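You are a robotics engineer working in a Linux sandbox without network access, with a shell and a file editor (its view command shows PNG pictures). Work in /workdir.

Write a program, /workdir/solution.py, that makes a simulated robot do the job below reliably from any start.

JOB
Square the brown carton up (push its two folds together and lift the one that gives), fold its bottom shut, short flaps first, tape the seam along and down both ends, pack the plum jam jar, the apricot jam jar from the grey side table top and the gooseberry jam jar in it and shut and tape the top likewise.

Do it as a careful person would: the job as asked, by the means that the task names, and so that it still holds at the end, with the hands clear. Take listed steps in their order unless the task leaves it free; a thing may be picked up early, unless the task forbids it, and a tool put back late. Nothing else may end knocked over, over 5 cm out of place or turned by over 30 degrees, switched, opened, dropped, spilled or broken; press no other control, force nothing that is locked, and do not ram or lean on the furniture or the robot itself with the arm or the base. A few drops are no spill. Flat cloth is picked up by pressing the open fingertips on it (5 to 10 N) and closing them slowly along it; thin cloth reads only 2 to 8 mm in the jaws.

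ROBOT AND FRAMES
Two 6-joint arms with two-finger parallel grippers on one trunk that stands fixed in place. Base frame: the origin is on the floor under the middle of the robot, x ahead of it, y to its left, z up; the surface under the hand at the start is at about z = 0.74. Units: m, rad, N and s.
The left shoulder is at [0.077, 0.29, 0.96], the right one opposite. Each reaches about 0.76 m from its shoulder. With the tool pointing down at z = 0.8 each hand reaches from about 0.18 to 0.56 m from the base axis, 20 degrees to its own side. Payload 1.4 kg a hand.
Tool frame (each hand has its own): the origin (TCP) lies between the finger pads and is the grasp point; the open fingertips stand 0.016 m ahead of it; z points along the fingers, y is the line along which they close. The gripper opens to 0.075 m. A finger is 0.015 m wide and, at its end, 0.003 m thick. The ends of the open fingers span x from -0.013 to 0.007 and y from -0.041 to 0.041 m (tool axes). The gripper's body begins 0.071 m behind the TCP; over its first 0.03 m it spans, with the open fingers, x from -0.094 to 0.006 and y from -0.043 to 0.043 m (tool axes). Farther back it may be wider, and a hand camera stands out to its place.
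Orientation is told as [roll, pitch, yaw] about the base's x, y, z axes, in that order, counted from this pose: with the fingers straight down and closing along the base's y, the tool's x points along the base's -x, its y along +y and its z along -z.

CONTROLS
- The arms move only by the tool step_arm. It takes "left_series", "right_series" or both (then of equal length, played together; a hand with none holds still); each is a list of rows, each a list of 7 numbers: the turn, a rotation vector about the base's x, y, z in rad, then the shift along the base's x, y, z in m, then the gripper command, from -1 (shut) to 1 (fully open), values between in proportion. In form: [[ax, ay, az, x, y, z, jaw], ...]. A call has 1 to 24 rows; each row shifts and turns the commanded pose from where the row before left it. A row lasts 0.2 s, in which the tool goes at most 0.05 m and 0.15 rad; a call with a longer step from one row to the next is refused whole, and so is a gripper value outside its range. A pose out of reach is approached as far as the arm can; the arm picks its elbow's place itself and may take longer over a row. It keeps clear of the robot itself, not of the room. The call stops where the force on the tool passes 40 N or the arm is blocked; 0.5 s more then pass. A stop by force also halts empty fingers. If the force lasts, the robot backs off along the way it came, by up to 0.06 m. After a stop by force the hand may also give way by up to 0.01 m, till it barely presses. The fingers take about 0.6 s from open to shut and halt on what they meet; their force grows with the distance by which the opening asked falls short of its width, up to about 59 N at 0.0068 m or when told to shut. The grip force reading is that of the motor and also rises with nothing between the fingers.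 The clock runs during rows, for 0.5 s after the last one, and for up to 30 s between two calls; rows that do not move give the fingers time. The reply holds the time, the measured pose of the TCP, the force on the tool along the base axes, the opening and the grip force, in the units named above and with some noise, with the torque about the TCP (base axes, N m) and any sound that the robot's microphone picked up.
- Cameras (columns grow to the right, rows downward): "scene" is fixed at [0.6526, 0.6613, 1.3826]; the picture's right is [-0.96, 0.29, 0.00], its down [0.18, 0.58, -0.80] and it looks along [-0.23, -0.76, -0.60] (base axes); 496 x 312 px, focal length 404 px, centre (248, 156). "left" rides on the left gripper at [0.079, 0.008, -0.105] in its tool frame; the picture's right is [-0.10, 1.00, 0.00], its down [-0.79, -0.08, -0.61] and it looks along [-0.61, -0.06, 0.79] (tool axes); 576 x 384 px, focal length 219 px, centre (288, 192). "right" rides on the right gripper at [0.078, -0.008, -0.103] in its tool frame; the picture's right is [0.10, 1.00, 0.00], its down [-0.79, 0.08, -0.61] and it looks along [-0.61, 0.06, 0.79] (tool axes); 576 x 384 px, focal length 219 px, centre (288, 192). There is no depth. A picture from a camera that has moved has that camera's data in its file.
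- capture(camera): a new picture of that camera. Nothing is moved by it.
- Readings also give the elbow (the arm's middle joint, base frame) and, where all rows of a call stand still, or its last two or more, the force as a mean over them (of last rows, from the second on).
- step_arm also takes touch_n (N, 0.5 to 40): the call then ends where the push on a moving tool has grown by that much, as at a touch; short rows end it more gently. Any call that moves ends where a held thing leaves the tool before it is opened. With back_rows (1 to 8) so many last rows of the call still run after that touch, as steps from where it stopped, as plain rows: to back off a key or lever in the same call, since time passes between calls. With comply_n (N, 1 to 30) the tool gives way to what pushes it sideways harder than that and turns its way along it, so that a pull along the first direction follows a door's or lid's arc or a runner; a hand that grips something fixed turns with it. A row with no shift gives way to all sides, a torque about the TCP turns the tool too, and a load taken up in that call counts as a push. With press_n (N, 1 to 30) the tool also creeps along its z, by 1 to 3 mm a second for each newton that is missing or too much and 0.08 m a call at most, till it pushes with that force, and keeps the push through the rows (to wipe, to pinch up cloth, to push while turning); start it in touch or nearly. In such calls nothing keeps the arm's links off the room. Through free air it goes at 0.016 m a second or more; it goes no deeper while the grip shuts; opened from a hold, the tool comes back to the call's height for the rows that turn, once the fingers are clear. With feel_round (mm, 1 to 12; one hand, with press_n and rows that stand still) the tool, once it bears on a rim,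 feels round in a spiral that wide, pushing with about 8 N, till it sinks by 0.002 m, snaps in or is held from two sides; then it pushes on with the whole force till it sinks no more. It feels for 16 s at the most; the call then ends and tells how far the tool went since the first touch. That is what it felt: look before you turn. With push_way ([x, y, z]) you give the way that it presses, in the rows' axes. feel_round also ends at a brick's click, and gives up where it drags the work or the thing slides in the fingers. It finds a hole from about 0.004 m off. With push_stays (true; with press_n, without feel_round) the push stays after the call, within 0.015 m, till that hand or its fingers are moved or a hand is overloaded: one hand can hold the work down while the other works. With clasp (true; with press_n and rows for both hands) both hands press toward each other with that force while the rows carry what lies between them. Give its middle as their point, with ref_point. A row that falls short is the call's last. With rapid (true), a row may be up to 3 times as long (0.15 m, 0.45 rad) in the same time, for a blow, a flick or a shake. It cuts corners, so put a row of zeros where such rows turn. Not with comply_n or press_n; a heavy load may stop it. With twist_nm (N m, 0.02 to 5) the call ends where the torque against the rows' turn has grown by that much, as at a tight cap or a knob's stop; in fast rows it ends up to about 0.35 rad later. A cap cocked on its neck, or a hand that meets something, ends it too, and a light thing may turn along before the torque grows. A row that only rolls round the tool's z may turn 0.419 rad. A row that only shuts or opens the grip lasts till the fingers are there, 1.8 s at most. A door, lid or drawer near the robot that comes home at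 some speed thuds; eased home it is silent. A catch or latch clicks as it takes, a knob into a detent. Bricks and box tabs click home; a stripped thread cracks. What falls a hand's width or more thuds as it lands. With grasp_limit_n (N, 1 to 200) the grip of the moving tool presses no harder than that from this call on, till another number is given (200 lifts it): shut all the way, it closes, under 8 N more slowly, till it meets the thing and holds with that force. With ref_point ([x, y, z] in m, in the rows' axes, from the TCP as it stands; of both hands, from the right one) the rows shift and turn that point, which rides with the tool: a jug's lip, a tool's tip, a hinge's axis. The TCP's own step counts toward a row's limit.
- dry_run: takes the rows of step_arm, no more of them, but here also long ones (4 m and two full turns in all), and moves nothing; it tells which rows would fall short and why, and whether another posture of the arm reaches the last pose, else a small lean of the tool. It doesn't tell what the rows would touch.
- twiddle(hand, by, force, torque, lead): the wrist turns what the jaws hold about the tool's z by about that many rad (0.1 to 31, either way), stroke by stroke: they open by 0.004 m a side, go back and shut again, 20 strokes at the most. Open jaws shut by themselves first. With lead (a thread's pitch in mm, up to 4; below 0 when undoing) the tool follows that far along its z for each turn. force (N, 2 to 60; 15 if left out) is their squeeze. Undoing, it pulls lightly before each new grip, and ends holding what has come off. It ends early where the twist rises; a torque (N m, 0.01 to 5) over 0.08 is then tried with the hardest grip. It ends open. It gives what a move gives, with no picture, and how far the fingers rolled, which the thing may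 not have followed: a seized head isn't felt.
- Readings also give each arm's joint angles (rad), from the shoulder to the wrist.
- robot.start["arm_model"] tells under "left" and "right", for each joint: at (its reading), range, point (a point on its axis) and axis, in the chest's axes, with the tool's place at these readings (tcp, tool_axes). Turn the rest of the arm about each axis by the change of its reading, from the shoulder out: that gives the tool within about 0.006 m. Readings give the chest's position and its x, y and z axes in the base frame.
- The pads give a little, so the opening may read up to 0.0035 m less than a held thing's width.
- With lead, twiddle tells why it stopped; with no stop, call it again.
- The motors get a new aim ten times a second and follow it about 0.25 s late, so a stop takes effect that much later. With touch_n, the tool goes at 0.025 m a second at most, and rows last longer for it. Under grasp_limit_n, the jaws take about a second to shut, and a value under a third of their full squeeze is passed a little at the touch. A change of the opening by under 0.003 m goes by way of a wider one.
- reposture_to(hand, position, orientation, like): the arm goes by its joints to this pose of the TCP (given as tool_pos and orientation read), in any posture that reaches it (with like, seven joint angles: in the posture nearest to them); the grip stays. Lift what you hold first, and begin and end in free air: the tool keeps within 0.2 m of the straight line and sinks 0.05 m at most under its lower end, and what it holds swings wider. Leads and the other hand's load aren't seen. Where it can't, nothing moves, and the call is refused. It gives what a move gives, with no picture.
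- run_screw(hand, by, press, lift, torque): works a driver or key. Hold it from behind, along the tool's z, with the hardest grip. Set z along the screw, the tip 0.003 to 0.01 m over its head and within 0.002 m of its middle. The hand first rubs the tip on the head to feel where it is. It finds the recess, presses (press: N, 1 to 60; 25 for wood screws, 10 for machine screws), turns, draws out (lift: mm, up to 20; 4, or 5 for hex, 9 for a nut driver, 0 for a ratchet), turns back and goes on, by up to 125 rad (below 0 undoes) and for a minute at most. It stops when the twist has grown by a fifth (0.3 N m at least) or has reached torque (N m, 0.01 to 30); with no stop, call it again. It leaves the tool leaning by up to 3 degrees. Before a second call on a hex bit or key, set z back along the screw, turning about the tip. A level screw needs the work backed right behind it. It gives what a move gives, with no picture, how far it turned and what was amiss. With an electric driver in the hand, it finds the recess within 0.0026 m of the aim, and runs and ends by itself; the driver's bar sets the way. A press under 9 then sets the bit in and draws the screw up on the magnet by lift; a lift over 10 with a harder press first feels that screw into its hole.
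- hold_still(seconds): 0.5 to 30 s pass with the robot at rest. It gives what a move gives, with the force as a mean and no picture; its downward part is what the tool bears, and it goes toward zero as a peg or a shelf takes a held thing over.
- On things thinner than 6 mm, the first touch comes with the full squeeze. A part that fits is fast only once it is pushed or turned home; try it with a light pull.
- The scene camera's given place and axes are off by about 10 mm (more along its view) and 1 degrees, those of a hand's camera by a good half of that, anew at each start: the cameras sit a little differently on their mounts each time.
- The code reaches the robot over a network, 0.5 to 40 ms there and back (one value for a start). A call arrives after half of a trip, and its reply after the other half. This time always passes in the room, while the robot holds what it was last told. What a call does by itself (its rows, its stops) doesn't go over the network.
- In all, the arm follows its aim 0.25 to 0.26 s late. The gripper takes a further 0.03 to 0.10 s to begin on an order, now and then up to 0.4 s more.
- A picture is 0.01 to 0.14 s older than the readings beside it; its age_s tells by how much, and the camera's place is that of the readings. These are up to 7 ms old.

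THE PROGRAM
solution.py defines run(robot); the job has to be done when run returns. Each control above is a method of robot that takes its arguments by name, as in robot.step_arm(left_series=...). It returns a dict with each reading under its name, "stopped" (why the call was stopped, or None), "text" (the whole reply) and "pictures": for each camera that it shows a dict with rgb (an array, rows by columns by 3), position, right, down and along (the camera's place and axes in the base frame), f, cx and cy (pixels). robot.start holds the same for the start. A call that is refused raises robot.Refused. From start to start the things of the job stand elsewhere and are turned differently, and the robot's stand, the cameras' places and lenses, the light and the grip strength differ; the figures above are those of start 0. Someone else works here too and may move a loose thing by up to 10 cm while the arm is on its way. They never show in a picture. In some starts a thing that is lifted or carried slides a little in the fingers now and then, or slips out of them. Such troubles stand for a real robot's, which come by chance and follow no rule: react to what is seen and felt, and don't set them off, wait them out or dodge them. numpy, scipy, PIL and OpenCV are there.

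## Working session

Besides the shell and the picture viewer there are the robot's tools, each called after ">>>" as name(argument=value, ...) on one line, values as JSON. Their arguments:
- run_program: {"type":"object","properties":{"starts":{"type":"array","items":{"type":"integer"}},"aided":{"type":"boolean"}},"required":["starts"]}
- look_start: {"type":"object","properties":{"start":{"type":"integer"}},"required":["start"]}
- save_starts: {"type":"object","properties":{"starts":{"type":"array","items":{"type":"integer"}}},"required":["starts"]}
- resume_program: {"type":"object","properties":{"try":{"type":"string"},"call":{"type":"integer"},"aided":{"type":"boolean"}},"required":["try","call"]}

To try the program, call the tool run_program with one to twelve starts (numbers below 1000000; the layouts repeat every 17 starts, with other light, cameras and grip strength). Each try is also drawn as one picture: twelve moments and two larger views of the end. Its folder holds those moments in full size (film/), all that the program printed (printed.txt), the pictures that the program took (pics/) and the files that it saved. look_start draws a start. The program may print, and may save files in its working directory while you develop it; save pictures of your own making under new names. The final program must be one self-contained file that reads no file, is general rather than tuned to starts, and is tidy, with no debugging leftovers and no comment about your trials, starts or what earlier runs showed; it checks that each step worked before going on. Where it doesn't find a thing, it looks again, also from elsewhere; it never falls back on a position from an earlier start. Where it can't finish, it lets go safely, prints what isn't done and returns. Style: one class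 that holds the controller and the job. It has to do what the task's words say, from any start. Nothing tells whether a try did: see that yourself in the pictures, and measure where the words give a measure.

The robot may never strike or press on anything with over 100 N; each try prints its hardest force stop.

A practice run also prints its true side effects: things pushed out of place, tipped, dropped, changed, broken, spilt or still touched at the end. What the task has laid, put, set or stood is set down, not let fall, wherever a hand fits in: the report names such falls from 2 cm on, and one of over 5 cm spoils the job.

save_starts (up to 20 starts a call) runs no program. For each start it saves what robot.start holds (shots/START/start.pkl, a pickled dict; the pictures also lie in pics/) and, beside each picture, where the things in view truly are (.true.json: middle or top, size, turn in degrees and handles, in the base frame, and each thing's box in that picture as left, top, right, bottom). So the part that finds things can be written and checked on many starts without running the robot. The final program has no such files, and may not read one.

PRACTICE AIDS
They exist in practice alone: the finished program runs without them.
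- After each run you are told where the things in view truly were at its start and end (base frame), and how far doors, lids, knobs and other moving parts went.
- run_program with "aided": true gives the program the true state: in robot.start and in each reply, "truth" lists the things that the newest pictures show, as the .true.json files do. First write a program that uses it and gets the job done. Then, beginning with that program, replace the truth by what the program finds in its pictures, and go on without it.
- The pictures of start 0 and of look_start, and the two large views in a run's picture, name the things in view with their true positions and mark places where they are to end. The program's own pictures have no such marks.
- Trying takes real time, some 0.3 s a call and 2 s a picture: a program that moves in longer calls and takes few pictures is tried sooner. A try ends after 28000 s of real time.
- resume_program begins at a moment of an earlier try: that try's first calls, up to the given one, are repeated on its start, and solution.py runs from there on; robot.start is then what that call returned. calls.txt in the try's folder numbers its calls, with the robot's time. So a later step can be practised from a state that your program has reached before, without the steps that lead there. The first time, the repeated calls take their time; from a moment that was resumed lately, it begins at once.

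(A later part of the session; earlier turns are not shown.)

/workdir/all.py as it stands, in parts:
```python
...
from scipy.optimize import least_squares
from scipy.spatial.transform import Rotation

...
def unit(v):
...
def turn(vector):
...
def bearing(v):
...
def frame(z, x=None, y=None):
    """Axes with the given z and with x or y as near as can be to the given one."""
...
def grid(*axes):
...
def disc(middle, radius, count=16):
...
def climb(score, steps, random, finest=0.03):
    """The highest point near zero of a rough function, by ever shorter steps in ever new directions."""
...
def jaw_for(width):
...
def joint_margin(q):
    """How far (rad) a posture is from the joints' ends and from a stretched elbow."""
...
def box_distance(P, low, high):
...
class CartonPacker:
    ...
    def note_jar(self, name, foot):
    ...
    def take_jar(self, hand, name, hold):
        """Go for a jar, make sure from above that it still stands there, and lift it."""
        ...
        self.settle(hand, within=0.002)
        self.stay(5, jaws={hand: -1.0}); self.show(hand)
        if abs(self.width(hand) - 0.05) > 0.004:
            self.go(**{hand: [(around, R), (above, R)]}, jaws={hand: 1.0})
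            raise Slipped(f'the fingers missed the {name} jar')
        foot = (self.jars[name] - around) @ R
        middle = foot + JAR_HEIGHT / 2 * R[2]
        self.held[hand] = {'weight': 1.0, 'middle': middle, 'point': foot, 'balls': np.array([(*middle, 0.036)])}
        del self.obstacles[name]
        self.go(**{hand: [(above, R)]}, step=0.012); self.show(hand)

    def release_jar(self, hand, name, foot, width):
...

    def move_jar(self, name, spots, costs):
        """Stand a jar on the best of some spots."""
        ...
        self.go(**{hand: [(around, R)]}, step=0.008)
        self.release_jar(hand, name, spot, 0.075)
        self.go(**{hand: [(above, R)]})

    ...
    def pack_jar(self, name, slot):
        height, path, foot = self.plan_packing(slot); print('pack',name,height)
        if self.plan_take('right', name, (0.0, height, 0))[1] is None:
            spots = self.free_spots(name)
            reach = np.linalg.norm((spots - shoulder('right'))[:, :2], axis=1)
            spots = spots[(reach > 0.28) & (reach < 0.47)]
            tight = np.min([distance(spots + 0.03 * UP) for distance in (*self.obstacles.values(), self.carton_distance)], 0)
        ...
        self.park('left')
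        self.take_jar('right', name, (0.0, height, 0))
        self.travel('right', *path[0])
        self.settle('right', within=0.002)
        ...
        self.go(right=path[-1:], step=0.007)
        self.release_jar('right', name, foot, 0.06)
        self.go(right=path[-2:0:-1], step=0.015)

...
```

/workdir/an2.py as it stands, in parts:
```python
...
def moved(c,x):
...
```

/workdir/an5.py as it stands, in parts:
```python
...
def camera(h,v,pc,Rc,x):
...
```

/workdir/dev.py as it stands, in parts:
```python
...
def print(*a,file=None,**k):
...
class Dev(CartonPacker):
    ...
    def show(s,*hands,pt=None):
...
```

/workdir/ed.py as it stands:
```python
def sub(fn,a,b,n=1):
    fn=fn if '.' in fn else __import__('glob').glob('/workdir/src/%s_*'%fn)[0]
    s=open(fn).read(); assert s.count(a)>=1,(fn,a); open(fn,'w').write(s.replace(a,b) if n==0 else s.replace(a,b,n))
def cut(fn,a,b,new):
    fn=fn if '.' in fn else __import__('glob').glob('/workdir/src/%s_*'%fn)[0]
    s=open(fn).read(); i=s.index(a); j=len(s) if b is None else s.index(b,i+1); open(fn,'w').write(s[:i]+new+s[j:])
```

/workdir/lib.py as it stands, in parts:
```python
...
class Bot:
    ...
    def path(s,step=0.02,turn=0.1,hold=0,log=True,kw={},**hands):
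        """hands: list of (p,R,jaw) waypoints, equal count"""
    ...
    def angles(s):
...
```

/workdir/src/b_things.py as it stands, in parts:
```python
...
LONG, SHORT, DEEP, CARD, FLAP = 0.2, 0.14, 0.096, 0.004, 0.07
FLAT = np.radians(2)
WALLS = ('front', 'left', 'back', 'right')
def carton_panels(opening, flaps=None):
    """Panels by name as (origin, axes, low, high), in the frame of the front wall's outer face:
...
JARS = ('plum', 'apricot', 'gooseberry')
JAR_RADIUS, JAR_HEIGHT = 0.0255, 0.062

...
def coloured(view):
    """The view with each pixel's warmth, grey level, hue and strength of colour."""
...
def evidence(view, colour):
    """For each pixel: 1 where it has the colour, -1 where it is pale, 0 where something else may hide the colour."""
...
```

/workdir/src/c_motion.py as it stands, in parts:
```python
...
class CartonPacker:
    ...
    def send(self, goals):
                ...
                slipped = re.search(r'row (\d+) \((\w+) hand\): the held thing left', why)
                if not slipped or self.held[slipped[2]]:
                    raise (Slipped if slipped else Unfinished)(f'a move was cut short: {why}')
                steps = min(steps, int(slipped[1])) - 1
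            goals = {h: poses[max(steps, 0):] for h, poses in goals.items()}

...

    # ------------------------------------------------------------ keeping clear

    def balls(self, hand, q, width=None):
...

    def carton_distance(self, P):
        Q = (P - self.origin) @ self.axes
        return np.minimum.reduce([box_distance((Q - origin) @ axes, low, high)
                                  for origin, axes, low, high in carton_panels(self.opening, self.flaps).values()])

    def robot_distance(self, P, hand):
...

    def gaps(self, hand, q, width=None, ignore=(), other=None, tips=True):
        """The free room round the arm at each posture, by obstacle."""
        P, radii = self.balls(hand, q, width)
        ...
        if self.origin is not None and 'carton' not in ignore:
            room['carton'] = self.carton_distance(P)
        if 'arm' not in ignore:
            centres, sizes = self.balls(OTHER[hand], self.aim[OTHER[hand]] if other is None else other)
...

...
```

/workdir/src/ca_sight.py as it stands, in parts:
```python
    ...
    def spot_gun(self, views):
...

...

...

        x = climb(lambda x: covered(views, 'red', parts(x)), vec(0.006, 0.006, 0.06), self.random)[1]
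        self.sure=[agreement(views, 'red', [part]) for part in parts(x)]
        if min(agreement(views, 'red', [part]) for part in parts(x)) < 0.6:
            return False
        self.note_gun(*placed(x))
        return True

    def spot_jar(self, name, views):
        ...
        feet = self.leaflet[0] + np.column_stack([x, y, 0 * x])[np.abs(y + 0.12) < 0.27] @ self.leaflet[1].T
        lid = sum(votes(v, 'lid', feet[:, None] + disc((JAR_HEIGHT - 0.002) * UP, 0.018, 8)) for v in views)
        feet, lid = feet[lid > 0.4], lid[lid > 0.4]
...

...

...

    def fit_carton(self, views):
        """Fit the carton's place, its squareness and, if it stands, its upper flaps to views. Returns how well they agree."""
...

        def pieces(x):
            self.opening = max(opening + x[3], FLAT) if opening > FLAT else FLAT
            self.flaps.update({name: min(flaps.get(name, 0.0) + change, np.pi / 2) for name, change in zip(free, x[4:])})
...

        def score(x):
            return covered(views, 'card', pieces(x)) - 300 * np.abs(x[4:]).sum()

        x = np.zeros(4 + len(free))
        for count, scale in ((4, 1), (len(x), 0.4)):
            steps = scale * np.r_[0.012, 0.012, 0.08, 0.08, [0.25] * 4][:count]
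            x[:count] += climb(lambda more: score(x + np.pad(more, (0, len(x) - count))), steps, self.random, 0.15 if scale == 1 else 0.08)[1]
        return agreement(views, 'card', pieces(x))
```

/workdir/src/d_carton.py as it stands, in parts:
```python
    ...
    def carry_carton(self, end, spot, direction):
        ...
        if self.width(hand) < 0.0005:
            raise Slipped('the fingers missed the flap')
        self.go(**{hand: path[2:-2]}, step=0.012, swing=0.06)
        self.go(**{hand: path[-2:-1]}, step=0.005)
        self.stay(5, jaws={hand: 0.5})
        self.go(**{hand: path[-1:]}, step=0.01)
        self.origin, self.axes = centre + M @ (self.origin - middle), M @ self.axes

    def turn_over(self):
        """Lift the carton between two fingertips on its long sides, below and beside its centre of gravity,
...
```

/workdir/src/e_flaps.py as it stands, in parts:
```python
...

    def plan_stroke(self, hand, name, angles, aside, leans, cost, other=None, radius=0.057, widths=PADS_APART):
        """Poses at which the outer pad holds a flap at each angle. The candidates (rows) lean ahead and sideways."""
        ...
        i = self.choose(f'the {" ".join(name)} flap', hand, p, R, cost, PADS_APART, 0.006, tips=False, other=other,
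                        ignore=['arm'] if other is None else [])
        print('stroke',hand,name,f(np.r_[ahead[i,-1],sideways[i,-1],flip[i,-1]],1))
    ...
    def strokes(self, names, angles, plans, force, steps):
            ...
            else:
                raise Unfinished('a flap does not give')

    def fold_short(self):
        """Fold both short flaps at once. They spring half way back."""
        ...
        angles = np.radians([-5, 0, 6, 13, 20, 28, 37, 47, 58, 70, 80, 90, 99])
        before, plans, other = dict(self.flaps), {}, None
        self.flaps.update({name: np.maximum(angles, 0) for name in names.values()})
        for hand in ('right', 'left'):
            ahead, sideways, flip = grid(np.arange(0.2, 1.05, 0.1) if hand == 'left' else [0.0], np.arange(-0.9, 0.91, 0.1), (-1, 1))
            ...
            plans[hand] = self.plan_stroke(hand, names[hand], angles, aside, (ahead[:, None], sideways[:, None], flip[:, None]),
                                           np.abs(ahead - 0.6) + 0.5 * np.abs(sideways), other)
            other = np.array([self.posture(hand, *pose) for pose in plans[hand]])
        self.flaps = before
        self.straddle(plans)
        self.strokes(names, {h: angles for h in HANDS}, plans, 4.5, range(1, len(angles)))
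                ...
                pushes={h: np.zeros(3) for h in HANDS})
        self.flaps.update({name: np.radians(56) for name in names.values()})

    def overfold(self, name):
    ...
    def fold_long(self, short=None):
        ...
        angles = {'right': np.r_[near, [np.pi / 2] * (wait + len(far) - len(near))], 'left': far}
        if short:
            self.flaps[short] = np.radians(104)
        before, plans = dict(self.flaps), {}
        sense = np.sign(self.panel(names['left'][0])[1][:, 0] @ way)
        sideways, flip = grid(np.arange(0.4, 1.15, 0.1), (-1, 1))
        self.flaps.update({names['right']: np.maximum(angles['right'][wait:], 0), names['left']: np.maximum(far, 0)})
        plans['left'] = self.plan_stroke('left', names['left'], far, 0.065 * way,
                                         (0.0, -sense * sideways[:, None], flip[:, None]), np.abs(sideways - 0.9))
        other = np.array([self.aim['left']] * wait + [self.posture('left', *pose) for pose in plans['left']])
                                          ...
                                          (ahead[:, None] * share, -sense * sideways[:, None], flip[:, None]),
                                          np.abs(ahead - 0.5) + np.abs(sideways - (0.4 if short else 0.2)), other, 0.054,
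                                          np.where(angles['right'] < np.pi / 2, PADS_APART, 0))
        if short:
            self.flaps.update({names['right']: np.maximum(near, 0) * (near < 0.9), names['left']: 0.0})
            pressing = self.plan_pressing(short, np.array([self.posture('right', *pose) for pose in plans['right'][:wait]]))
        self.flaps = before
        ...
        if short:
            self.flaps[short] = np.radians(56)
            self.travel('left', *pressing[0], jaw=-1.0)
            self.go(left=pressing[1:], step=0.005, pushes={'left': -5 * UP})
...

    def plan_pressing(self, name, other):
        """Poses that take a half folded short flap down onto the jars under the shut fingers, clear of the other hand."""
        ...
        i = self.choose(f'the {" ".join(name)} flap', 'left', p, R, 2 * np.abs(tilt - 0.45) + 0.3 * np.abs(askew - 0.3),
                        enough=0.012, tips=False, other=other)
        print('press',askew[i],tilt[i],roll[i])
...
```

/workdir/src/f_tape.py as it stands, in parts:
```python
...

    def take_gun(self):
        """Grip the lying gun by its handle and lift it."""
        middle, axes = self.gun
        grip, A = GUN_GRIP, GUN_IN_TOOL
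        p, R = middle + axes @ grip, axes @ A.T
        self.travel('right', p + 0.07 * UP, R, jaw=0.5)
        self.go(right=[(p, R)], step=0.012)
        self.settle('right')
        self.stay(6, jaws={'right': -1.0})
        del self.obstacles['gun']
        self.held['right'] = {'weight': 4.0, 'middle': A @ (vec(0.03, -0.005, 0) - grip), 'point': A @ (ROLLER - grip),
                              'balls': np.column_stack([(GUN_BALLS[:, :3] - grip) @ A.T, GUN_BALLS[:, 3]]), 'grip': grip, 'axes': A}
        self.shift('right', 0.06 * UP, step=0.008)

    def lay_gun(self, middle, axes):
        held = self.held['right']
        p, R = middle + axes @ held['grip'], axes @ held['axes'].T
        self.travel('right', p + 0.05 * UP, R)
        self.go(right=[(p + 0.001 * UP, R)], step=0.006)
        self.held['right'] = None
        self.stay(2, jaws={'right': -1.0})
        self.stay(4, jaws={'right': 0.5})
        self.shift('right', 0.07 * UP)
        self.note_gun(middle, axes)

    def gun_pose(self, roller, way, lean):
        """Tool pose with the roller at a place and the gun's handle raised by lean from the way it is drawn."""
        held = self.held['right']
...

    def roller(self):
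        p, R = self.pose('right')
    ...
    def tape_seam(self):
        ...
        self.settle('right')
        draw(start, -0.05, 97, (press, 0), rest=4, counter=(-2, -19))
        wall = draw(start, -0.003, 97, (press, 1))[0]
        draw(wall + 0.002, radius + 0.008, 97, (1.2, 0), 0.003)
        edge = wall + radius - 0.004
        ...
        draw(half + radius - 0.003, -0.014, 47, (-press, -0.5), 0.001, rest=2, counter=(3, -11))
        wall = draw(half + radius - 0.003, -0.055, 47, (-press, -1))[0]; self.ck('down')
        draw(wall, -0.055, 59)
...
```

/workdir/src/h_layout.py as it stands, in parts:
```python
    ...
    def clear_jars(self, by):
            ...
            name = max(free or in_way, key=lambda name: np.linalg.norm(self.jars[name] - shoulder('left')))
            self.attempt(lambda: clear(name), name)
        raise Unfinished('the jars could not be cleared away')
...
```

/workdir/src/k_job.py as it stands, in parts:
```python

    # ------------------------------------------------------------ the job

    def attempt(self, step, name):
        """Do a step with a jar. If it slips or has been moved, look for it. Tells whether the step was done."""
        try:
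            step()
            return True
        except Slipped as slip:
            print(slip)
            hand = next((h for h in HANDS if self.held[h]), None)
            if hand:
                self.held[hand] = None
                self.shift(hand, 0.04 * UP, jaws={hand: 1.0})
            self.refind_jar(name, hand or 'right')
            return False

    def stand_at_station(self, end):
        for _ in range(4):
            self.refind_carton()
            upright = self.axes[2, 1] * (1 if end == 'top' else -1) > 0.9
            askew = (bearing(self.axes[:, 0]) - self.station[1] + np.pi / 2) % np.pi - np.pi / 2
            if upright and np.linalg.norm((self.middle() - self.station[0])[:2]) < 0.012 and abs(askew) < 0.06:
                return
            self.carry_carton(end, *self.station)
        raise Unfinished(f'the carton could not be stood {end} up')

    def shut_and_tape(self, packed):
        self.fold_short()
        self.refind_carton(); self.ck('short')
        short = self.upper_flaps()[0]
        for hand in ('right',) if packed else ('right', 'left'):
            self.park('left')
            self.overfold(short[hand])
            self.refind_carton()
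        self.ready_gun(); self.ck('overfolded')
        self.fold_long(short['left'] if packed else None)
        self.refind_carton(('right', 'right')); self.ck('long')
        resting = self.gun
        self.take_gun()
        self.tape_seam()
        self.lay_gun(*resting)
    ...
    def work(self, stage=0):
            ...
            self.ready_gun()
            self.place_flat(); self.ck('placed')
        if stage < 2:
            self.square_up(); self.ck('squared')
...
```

```bash
cd /workdir; python3 - <<'E'
from ed import *
open('src/ca_sight.py','a').write('''
    def spot_carton(self, views):
        """Find the carton near where it should be, else lying in any way within a hand's length. Tells whether it showed."""
        origin, axes, opening, flaps, middle = self.origin, self.axes, self.opening, dict(self.flaps), self.middle()
        sure = self.fit_carton(views); print('     fit %.3f'%sure)
        if sure > 0.92:
            return True
        ways = [(s * axis, opening) for axis in axes.T for s in (1, -1)] if self.square else [(UP, a) for a in (FLAT, 0.4, 0.9, 1.5)]
        x, y, angle = grid(*[np.arange(-0.12, 0.121, 0.03)] * 2, np.arange(-1.5, 1.6, 0.3) if self.square else (-0.5, -0.25, 0, 0.25, 0.5))
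        shifts, turns, fits = np.column_stack([x, y, 0 * x]) + middle, turn(angle[:, None] * UP), []
        for up, self.opening in ways:
            self.flaps, self.origin = dict(flaps), np.zeros(3)
            self.axes = turn(np.arccos(np.clip(up[2], -1, 1)) * unit(np.cross(up + 1e-6 * axes[:, 0], UP))) @ axes
            corners = self.corners() - self.middle()
            shifts[:, 2] = TABLE - corners[:, 2].min()
            hull = corners[ConvexHull(corners).vertices]
            i = np.argmax([covered(views, 'card', [shift + hull @ M.T]) for shift, M in zip(shifts, turns)])
            self.origin, self.axes = shifts[i] - turns[i] @ self.middle(), turns[i] @ self.axes
            sure = self.fit_carton(views)
            fits.append((covered(views, 'card', self.corners().reshape(-1, 8, 3)) * (sure > 0.92), self.origin, self.axes, self.opening, self.flaps)); print('     class',f(up),'%.2f %.3f %d'%(self.opening,sure,fits[-1][0]))
        score, *state = max(fits, key=lambda fit: fit[0])
        self.origin, self.axes, self.opening, self.flaps = state if score > 0 else (origin, axes, opening, flaps)
        return score > 0

    def seek(self, what, spot, marks, hands):
        """Look for a thing where it should be; failing that, from other places and with the scene camera."""
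        views = []
        for hand in hands * (6 // len(hands)):
            if len(views) == 4:
                spot([self.look('scene')])
            wider = 0.06 * disc(0, 1, 4)[:, None] * (len(views) >= 2)
            views.append(self.look_at(hand, np.vstack(marks() + wider), views[-3:]))
            if len(views) >= len(hands) and spot(views[-2:]):
                return
        raise Unfinished(f'{what} is not to be seen')

    def refind_carton(self, hands=HANDS):
        self.seek('the carton', self.spot_carton, lambda: self.corners()[::5], hands)

    def refind_gun(self):
        self.seek('the tape gun', self.spot_gun, lambda: self.gun[0] + GUN_BALLS[:, :3] @ self.gun[1].T, ('right',))

    def refind_jar(self, name, hand):
        """Look for a jar, first from where the hand is. Returns how far it is from where it was."""
        was = self.jars.get(name, self.leaflet[0] + self.leaflet[1] @ vec(-0.35, -0.18, 0))
        if not self.spot_jar(name, [self.look(hand)]):
            self.seek(f'the {name} jar', lambda views: self.spot_jar(name, views),
                      lambda: disc(self.jars.get(name, was) + 0.03 * UP, 0.08, 6), (hand, OTHER[hand]))
        return np.linalg.norm((self.jars[name] - was)[:2])

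    def confirm(self, what, hand, colour, pieces, strays):
        """Make sure, just before the touch, that a thing has not been moved."""
        view = self.look(hand)
        values = evidence(view, colour)[outline(view, pieces) > 0]; print('     confirm',what,hand,len(values),'%.2f'%(np.sum(values<-0.5)/(np.sum(np.abs(values)>0.5)+200)))
        if np.sum(values < -0.5) > strays * (np.sum(np.abs(values) > 0.5) + 200):
            raise Slipped(f'{what} is not where it was')

    def confirm_carton(self, hand):
        self.confirm('the carton', hand, 'card', self.corners().reshape(-1, 8, 3), 0.2)

    def confirm_gun(self, hand):
        self.confirm('the tape gun', hand, 'red', [self.gun[0] + part @ self.gun[1].T for part in RED_PARTS], 0.4)

    def find_things(self):
        """Find the carton and the leaflet roughly, calibrate the arms on the carton, then find all things well."""
        self.origin, self.obstacles = None, {'unseen': lambda P: P[..., 2] - TABLE - 0.18}
        views = [coloured(self.raw_view(self.robot.start, 'scene'))] if self.reply is self.robot.start else [self.look('scene')]
        for hand, side in product(HANDS * 2, (-0.2, 0.2)):
            if any(self.spot_flat([v]) for v in views[::-1]) and any(self.spot_leaflet([v]) for v in views[::-1]):
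                break
            self.origin = None
            self.park(OTHER[hand])
            views += [self.look_at(hand, disc(vec(0.45, side, TABLE), 0.2, 8), views), self.look('scene')]
        else:
            self.origin = None
            raise Unfinished('the carton and its leaflet are not to be seen')
        self.obstacles['unseen'] = lambda P: np.minimum(P[..., 2] - TABLE - 0.065, self.obstacles['leaflet'](P) - 0.02)
        self.park('left')
        close = []
        for hand in ('right', 'left'):
            close += self.survey(hand, 8)
            self.park(hand)
        agreeing = np.reshape(self.calibrate(close), (2, -1)); print('calib',f(agreeing[0]),f(agreeing[1]))
        if np.sort(agreeing)[:, 2].min() < 40:
            raise Unfinished('the views of the flat carton do not agree')
        self.spot_leaflet(close)
        views = [views[0], self.look('scene')]
        if not any(self.spot_gun(some) for some in (close, views)) and self.gun is None:
            self.note_gun(self.leaflet[0] + self.leaflet[1] @ vec(0.33, -0.15, GUN_LEVEL - TABLE), self.leaflet[1])
        for name in JARS:
            if not any(self.spot_jar(name, some) for some in (close, views)):
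                self.refind_jar(name, 'left')
        self.refind_gun()
        del self.obstacles['unseen']
''')
sub('ca','''        self.sure=[agreement(views, 'red', [part]) for part in parts(x)]
        if min(agreement(views, 'red', [part]) for part in parts(x)) < 0.6:
            return False
        self.note_gun(*placed(x))
        return True
''','''        sure = [agreement(views, 'red', [part]) for part in parts(x)]; self.sure=sure
        if sure[0] > 0.75:
            self.note_gun(*placed(x))
        return min(sure) > 0.75
''')
cut('ca','        lid = sum(votes(v, \'lid\'','    def fit_carton','''        for other in set(self.jars) - {name}:
            feet = feet[np.linalg.norm(feet - self.jars[other], axis=1) > 0.035]
        lid = sum(votes(v, 'lid', feet[:, None] + disc((JAR_HEIGHT - 0.002) * UP, 0.017, 8)) for v in views)
        feet, lid = feet[lid > 0.4], lid[lid > 0.4]
        jam = np.array([agreement(views, name, [np.vstack([disc(foot + z * UP, JAR_RADIUS, 8) for z in (0, 0.05)])]) for foot in feet])
        jam = np.minimum(jam, 0.3) + 0.12 * (np.linalg.norm(feet - self.jars.get(name, 0), axis=1) < 0.025)
        if max(jam, default=0) < 0.1:
            return False
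        foot = feet[np.argmax(lid * jam)]; self.sure=(lid[np.argmax(lid*jam)],max(jam))
        shape = np.vstack([disc(z * UP, LID_RADIUS, 24) for z in (JAR_HEIGHT - 0.012, JAR_HEIGHT)])
        by = climb(lambda by: covered(views, 'lid', [foot + by + shape]) - 2e6 * by[2] ** 2, vec(0.006, 0.006, 0.003), self.random)[1]
        if agreement(views, 'lid', [foot + by + shape]) < 0.8:
            return False
        self.note_jar(name, foot + by)
        return True

''')
sub('b',"JAR_RADIUS, JAR_HEIGHT = 0.0255, 0.062","JAR_RADIUS, LID_RADIUS, JAR_HEIGHT = 0.0255, 0.024, 0.062")
sub('a',"from scipy.spatial.transform","from scipy.spatial import ConvexHull\nfrom scipy.spatial.transform")
cut('ca','        def score(x):\n            return covered(views, \'card\', pieces(x))','    def spot_carton','''        def score(x):
            return covered(views, 'card', pieces(x)) - 250 * np.abs(x[4:]).sum() - (6000 if self.square else 0) * x[3] ** 2

        x, steps = np.zeros(4 + len(free)), vec(0.012, 0.012, 0.08, 0.08, *[0.2] * len(free))
        x[:4] = climb(lambda pose: score(np.r_[pose, x[4:]]), steps[:4], self.random, 0.15)[1]
        for k, name in enumerate(free, 4):
            x = max([x] + [np.r_[x[:k], a - flaps.get(name, 0.0), x[k + 1:]] for a in np.arange(-0.35, 1.6, 0.12)], key=score)
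        x = x + climb(lambda more: score(x + more), 0.4 * steps, self.random, 0.06)[1]
        return agreement(views, 'card', pieces(x))

''')
sub('ca',"self.opening = max(opening + x[3], FLAT) if opening > FLAT else FLAT","self.opening = opening + x[3] if min(opening, opening + x[3]) > 0.12 else FLAT")
# flaps as a planning option
sub('c','''    def carton_distance(self, P):
        Q = (P - self.origin) @ self.axes
        return np.minimum.reduce([box_distance((Q - origin) @ axes, low, high)
                                  for origin, axes, low, high in carton_panels(self.opening, self.flaps).values()])
''','''    def carton_distance(self, P, flaps=None):
        Q, panels = (P - self.origin) @ self.axes, carton_panels(self.opening, {**self.flaps, **(flaps or {})})
        return np.minimum.reduce([box_distance((Q - origin) @ axes, low, high) for origin, axes, low, high in panels.values()])
''')
sub('c','''other=None, tips=True):
        """The free room round the arm at each posture, by obstacle."""''','''other=None, tips=True, flaps=None):
        """The free room round the arm at each posture, by obstacle. The other arm and the flaps may be given as they will be."""''')
sub('c',"self.carton_distance(P)\n        if 'arm'","self.carton_distance(P, flaps)\n        if 'arm'")
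sub('c','''                if not slipped or self.held[slipped[2]]:
                    raise (Slipped if slipped else Unfinished)(f'a move was cut short: {why}')
''','''                if not slipped:
                    raise Unfinished(f'a move was cut short: {why}')
                if self.held[slipped[2]]:
                    raise Slipped(f'the {self.let_go(slipped[2])} slipped out of the fingers')
''')
sub('c','''    # ------------------------------------------------------------ keeping clear
''','''    def take_up(self, hand, name, weight, middle, point, balls):
        """Count a gripped thing as part of the hand; its middle, working point and balls are given in tool axes."""
        self.held[hand] = {'name': name, 'weight': weight, 'middle': middle, 'point': point, 'balls': np.reshape(balls, (-1, 4)),
                           'rest': self.aimed(hand), 'obstacle': self.obstacles.pop(name, None)}

    def let_go(self, hand):
        """Count a held thing as back where it was taken. Returns its name."""
        held, self.held[hand] = self.held[hand], None
        if held['obstacle']:
            self.obstacles[held['name']] = held['obstacle']
        return held['name']

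    def release(self, hand, width):
        self.let_go(hand)
        self.stay(2, jaws={hand: -1.0})
        self.stay(4, jaws={hand: jaw_for(width)})

    def put_back(self, hand):
        p, R = self.held[hand]['rest']
        self.travel(hand, p + 0.05 * UP, R)
        self.go(**{hand: [(p + 0.001 * UP, R)]}, step=0.006)
        self.release(hand, min(self.width(hand) + 0.032, 0.075))
        self.shift(hand, 0.06 * UP)

    def withdraw(self, hand):
        """Stop pushing, let go of what is pinched and draw the hand out of the thick of things."""
        self.aim[hand], self.trim[hand] = self.joints(hand), np.zeros(6)
        pinching = self.jaw[hand] == -1 and self.width(hand) > 0.001 and not self.held[hand]
        self.stay(4, jaws={hand: jaw_for(min(self.width(hand) + 0.03, 0.075))} if pinching else None, pushes={hand: np.zeros(3)})
        p, R = self.aimed(hand)
        ways = np.array([back * -R[:, 2] + up * UP for back, up in product((0, 0.02, 0.04), (0.005, 0.025, 0.045))])
        q = self.posture(hand, p + ways[:, None] * vec(0.5, 1)[:, None], np.broadcast_to(R, (len(ways), 2, 3, 3)))
        score = np.minimum(self.room(hand, q), 0.03).sum(1) + 0.1 * np.linalg.norm(ways, axis=1) - (joint_margin(q).min(1) < 0)
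        if score.max() > -0.5:
            self.shift(hand, ways[score.argmax()], step=0.008)

    # ------------------------------------------------------------ keeping clear
''')
sub('d','''            raise Slipped('the fingers missed the flap')
''','''            raise Slipped('the fingers missed the flap')
        self.take_up(hand, 'carton', 0.0, TIP, TIP, [])
''')
sub('d',"        self.stay(5, jaws={hand: 0.5})\n","        self.release(hand, 0.056)\n")
sub('d','''        self.go(**{hand: path[-1:]}, step=0.01)
        self.origin, self.axes = centre + M @ (self.origin - middle), M @ self.axes
''','''        self.origin, self.axes = centre + M @ (self.origin - middle), M @ self.axes
        self.go(**{hand: path[-1:]}, step=0.01)
''')
sub('e',"def plan_stroke(self, hand, name, angles, aside, leans, cost, other=None, radius=0.057, widths=PADS_APART):","def plan_stroke(self, hand, name, angles, aside, leans, cost, flaps, other=None, radius=0.057, widths=PADS_APART):")
sub('e',"ignore=['arm'] if other is None else [])","flaps=flaps, ignore=['arm'] if other is None else [])")
sub('e','''        before, plans, other = dict(self.flaps), {}, None
        self.flaps.update({name: np.maximum(angles, 0) for name in names.values()})
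''','''        flaps, plans, other = {name: np.maximum(angles, 0) for name in names.values()}, {}, None
''')
sub('e',"0.5 * np.abs(sideways), other)","0.5 * np.abs(sideways), flaps, other)")
sub('e',"        self.flaps = before\n","",0)
sub('e','''        if short:
            self.flaps[short] = np.radians(104)
        before, plans = dict(self.flaps), {}
''','''        flaps, plans = {short: np.radians(104)} if short else {}, {}
''')
sub('e',"self.flaps.update({names['right']: np.maximum(angles","flaps.update({names['right']: np.maximum(angles",0)
sub('e',"np.abs(sideways - 0.9))","np.abs(sideways - 0.9), flaps)")
sub('e',"else 0.2)), other, 0.054,","else 0.2)), flaps, other, 0.054,")
sub('e',"self.flaps.update({names['right']: np.maximum(near","flaps.update({names['right']: np.maximum(near")
sub('e',"self.plan_pressing(short, np","self.plan_pressing(short, flaps, np")
sub('e',"def plan_pressing(self, name, other)","def plan_pressing(self, name, flaps, other)")
sub('e',"enough=0.012, tips=False, other=other)","enough=0.012, tips=False, other=other, flaps=flaps)")
sub('e',"            self.flaps[short] = np.radians(56)\n","")
sub('e','''                raise Unfinished('a flap does not give')
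''','''                raise Unfinished('a flap does not give')
            self.flaps.update({names[h]: SPRINGBACK * angles[h][k] for h in names})
''')
sub('e',"        self.flaps.update({name: np.radians(56) for name in names.values()})\n","")
sub('b',"FLAT = np.radians(2)","FLAT, SPRINGBACK = np.radians(2), 0.57")
# gun
cut('f','    def take_gun','    def roller(','''    def take_gun(self):
        """Grip the lying gun by its handle and lift it."""
        def grip():
            return self.gun[0] + self.gun[1] @ GUN_GRIP, self.gun[1] @ GUN_IN_TOOL.T

        was, R = grip()
        self.travel('right', was + 0.07 * UP, R, jaw=0.5)
        if not self.spot_gun([self.look('right')]):
            self.confirm_gun('right')
        p, R = grip(); print('     regrip',f((p-was)*1000,1))
        if np.linalg.norm(p - was) > 0.02:
            raise Slipped('the tape gun is not where it was')
        self.go(right=[(p + 0.05 * UP, R), (p, R)], step=0.012)
        self.settle('right')
        self.stay(6, jaws={'right': -1.0}); self.show('right')
        if not 0.016 < self.width('right') < 0.03:
            raise Slipped('the fingers missed the handle of the tape gun')
        middle, roller = (GUN_IN_TOOL @ (point - GUN_GRIP) for point in (vec(0.03, -0.005, 0), ROLLER))
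        self.take_up('right', 'gun', 4.0, middle, roller, np.column_stack([(GUN_BALLS[:, :3] - GUN_GRIP) @ GUN_IN_TOOL.T, GUN_BALLS[:, 3]]))
        self.shift('right', 0.06 * UP, step=0.008)

    def gun_pose(self, roller, way, lean):
        """Tool pose with the roller at a place and the gun's handle raised by lean from the way it is drawn."""
        R = frame(np.cross(UP, way), x=-np.cos(lean) * way - np.sin(lean) * UP) @ GUN_IN_TOOL.T
        return roller - R @ self.held['right']['point'], R

''')
sub('f','''        draw(start, -0.05, 97, (press, 0), rest=4, counter=(-2, -19))
        wall = draw(start, -0.003, 97, (press, 1))[0]
''','''        for start in start + vec(0, 0.006, 0.012, 0.018):
            draw(start, -0.05, 97, (press, 0), rest=4, counter=(-2, -19))
            if self.exerted('right') @ way > 0.6 * press:
                break
        self.heard.clear()
        wall = draw(start, -0.003, 97, (press, 1))[0]
        if 'rip' not in self.heard:
            draw(wall - 0.03, -0.003, 97, (0, 0), counter=(0, -12))
            raise Unfinished('the tape did not catch on the end wall')
''')
sub('f','''        wall = draw(half + radius - 0.003, -0.055''','''        wall = draw(half + radius - 0.003, -0.055''')
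open('src/f_tape.py','a').write('''
    def check_tape(self):
        """Look at both ends: the strip has to show along the seam and down the end wall."""
        way = self.seam()[1]
        views = [self.look_at(hand, self.corners()[::5], facing=-SIDE[hand] * way) for hand in HANDS]
        if not self.spot_carton(views):
            self.refind_carton()
        top, way = self.seam()
        for view in views:
            end = -SIDE[view['name']] * way
            corner, aside = top + (LONG / 2 + CARD) * end, np.linspace(-0.015, 0.015, 5)[:, None, None] * np.cross(way, UP)
            seam, wall = np.linspace(top, corner - 0.01 * end, 12), np.linspace(corner - 0.008 * UP, corner - 0.025 * UP, 6)
            for line in [seam] + [wall] * int(unit(view['place'] - corner) @ end > 0.2):
                taped, shown = (votes(view, colour, line + aside).mean() for colour in ('tape', 'card')); print('     tape',view['name'],len(line),'%.2f %.2f'%(taped,shown),'%.2f'%(unit(view['place'] - corner) @ end))
                if shown > 0.5 and taped < 0.35 * shown:
                    raise Unfinished('the tape does not lie as it should')
''')
# jars
cut('g',"        self.stay(5, jaws={hand: -1.0}); self.show(hand)","    def move_jar",'''        self.stay(5, jaws={hand: -1.0}); self.show(hand)
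        if abs(self.width(hand) - 0.05) > 0.005:
            raise Slipped(f'the fingers missed the {name} jar')
        foot = (self.jars[name] - around) @ R
        middle = foot + JAR_HEIGHT / 2 * R[2]
        self.take_up(hand, name, 1.0, middle, foot, (*middle, 0.036))
        self.go(**{hand: [(above, R)]}, step=0.012); self.show(hand)

''')
sub('g',"        self.release_jar(hand, name, spot, 0.075)\n","        self.release(hand, 0.075)\n        self.note_jar(name, spot)\n")
sub('g',"        self.release_jar('right', name, foot, 0.06)\n","""        if abs(self.width('right') - 0.05) > 0.005:
            raise Slipped(f'the {self.let_go("right")} slipped out of the fingers')
        self.release('right', 0.06)
        self.jars[name] = foot
        del self.obstacles[name]
""")
sub('g','''print('pack',name,height)
''','''print('pack',name,height)
        if np.linalg.norm((self.jars[name] - foot)[:2]) < 0.015:
            del self.obstacles[name]
            return
''')
sub('g','''        self.take_jar('right', name, (0.0, height, 0))
''','''        self.take_jar('right', name, (0.0, height, 0))
''')
sub('h',"            self.attempt(lambda: clear(name), name)","            self.persist(lambda: clear(name), lambda: self.refind_jar(name, self.nearer(self.jars[name])), 4)")
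open('src/k_job.py','w').write('''
    # ------------------------------------------------------------ the job

    def nearer(self, point):
        return min(HANDS, key=lambda hand: np.linalg.norm(self.aimed(hand)[0] - point))

    def recover(self, hands=HANDS):
        """Get clear after a step that failed, and set down what is held."""
        for hand in hands:
            if self.held[hand] and self.held[hand]['name'] == 'carton':
                self.let_go(hand)
            self.withdraw(hand)
        for hand in hands:
            if self.held[hand]:
                self.put_back(hand)

    def persist(self, step, look, tries=3, hands=HANDS):
        """Do a step. If it fails, get clear, look at how things are now and do it again."""
        for attempt in range(tries):
            try:
                if attempt:
                    self.recover(hands)
                    look()
                return step()
            except Unfinished as trouble:
                if attempt == tries - 1:
                    raise
                print(f'Trying again: {trouble}.'); self.trouble(trouble)

    def stand_at_station(self, end):
        """Stand the carton with one end up where both hands can work on it."""
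        for _ in range(5):
            upright = self.axes[2, 1] * (1 if end == 'top' else -1)
            askew = (bearing(self.axes[:, 0]) - self.station[1] + np.pi / 2) % np.pi - np.pi / 2
            if upright > 0.9 and np.linalg.norm((self.middle() - self.station[0])[:2]) < 0.012 and abs(askew) < 0.06:
                return
            if upright < -0.9 and end == 'top':
                self.turn_over()
            elif upright < -0.9:
                self.axes = self.axes * (-1, -1, 1)
            else:
                self.carry_carton(end, *self.station)
            self.refind_carton()
        raise Unfinished(f'the carton could not be stood {end} up')

    def shut_and_tape(self, packed):
        """Fold the upper flaps, short ones first, and tape the seam. Over the jars only one short flap can be folded deep."""
        short, long = self.upper_flaps()
        upright = max(self.flaps.get(name, 0) for name in long.values()) < 0.45
        if upright:
            self.fold_short()
            self.refind_carton(); self.ck('short')
            for hand in ('right',) if packed else ('right', 'left'):
                self.park('left')
                self.overfold(short[hand])
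                self.refind_carton()
        self.persist(self.ready_gun, self.refind_gun); self.ck('overfolded')
        self.fold_long(short['left'] if packed and upright else None)
        self.refind_carton(('right', 'right')); self.ck('long')
        self.persist(self.take_gun, self.ready_gun, hands=('right',))
        self.tape_seam()
        self.put_back('right')
        self.check_tape(); self.ck('taped')

    def pack(self, name, slot):
        def look():
            self.refind_jar(name, self.nearer(self.jars[name]))
            self.refind_carton()

        self.persist(lambda: self.pack_jar(name, slot), look, 6)

    def work(self, stage=0):
        if stage < 0:
            self.persist(self.find_things, lambda: None); self.ck('calibrated')
        if stage < 1:
            self.note_strip()
            self.plan_station()
            self.persist(self.ready_gun, self.refind_gun); self.ck('gun')
        if stage < 2:
            self.persist(self.square_up, self.refind_carton, 6); self.ck('squared')
        if stage < 3:
            self.persist(lambda: self.stand_at_station('bottom'), self.refind_carton, 4); self.ck('standing')
        if stage < 4:
            self.persist(lambda: self.shut_and_tape(False), self.refind_carton, 4)
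        if stage < 5:
            self.persist(lambda: self.stand_at_station('top'), self.refind_carton, 4); self.ck('flipped')
        if stage < 6:
            for name, slot in zip(JARS, SLOTS):
                self.pack(name, slot)
            self.refind_carton(); self.ck('packed')
        self.persist(lambda: self.shut_and_tape(True), self.refind_carton, 4)
        for hand in HANDS:
            self.park(hand)
''')
sub('d',"            self.place_flat()\n","            self.place_flat(); self.ck('placed')\n")
E
grep -n "elif upright" -A2 src/k_job.py
```

```text
39:            elif upright < -0.9:
40-                self.axes = self.axes * (-1, -1, 1)
41-            else:
```

```bash
cd /workdir; ls; wc -l src/*.py dev.py off.py t8.py; cat solution.py
```

```text
__pycache__
all.py
an1.py
an2.py
an3.py
an4.py
an5.py
an6.py
an7.py
an8.py
bak
body.py
data.py
dev.py
e1.py
ed.py
lay.py
lib.py
log.txt
lv.py
model.py
mont.py
off.py
pics
rd.py
runs
shots
solution.py
src
start0
t1.py
t10.py
t11.py
t12.py
t13.py
t14.py
t15.py
t16.py
t17.py
t18.py
t19.py
t2.py
t3.py
t4.py
t5.py
t6.py
t7.py
t8.py
t9.py
tips.py
v
viz.py
vw.py
   224 src/a_geometry.py
   239 src/b_things.py
   464 src/c_motion.py
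   192 src/ca_sight.py
   212 src/d_carton.py
   181 src/e_flaps.py
   151 src/f_tape.py
   111 src/g_jars.py
    86 src/h_layout.py
    93 src/k_job.py
   146 dev.py
    56 off.py
    15 t8.py
  2170 total
import sys; sys.path.insert(0,'/workdir')
from dev import *
def run(robot):
    QUIET[0]=True
    s=Dev(robot)
    try:
        s.begin(); s.truth_obstacles(); s.ck('calibrated'); s.work()
    except Exception as e:
        say('FAIL',repr(e),' '.join(x.name for x in traceback.extract_tb(sys.exc_info()[2])[1:]),'call',s.robot.n)
        for c in ('scene','left','right'): s.look(c)
    say(' '.join(s.cks))
```

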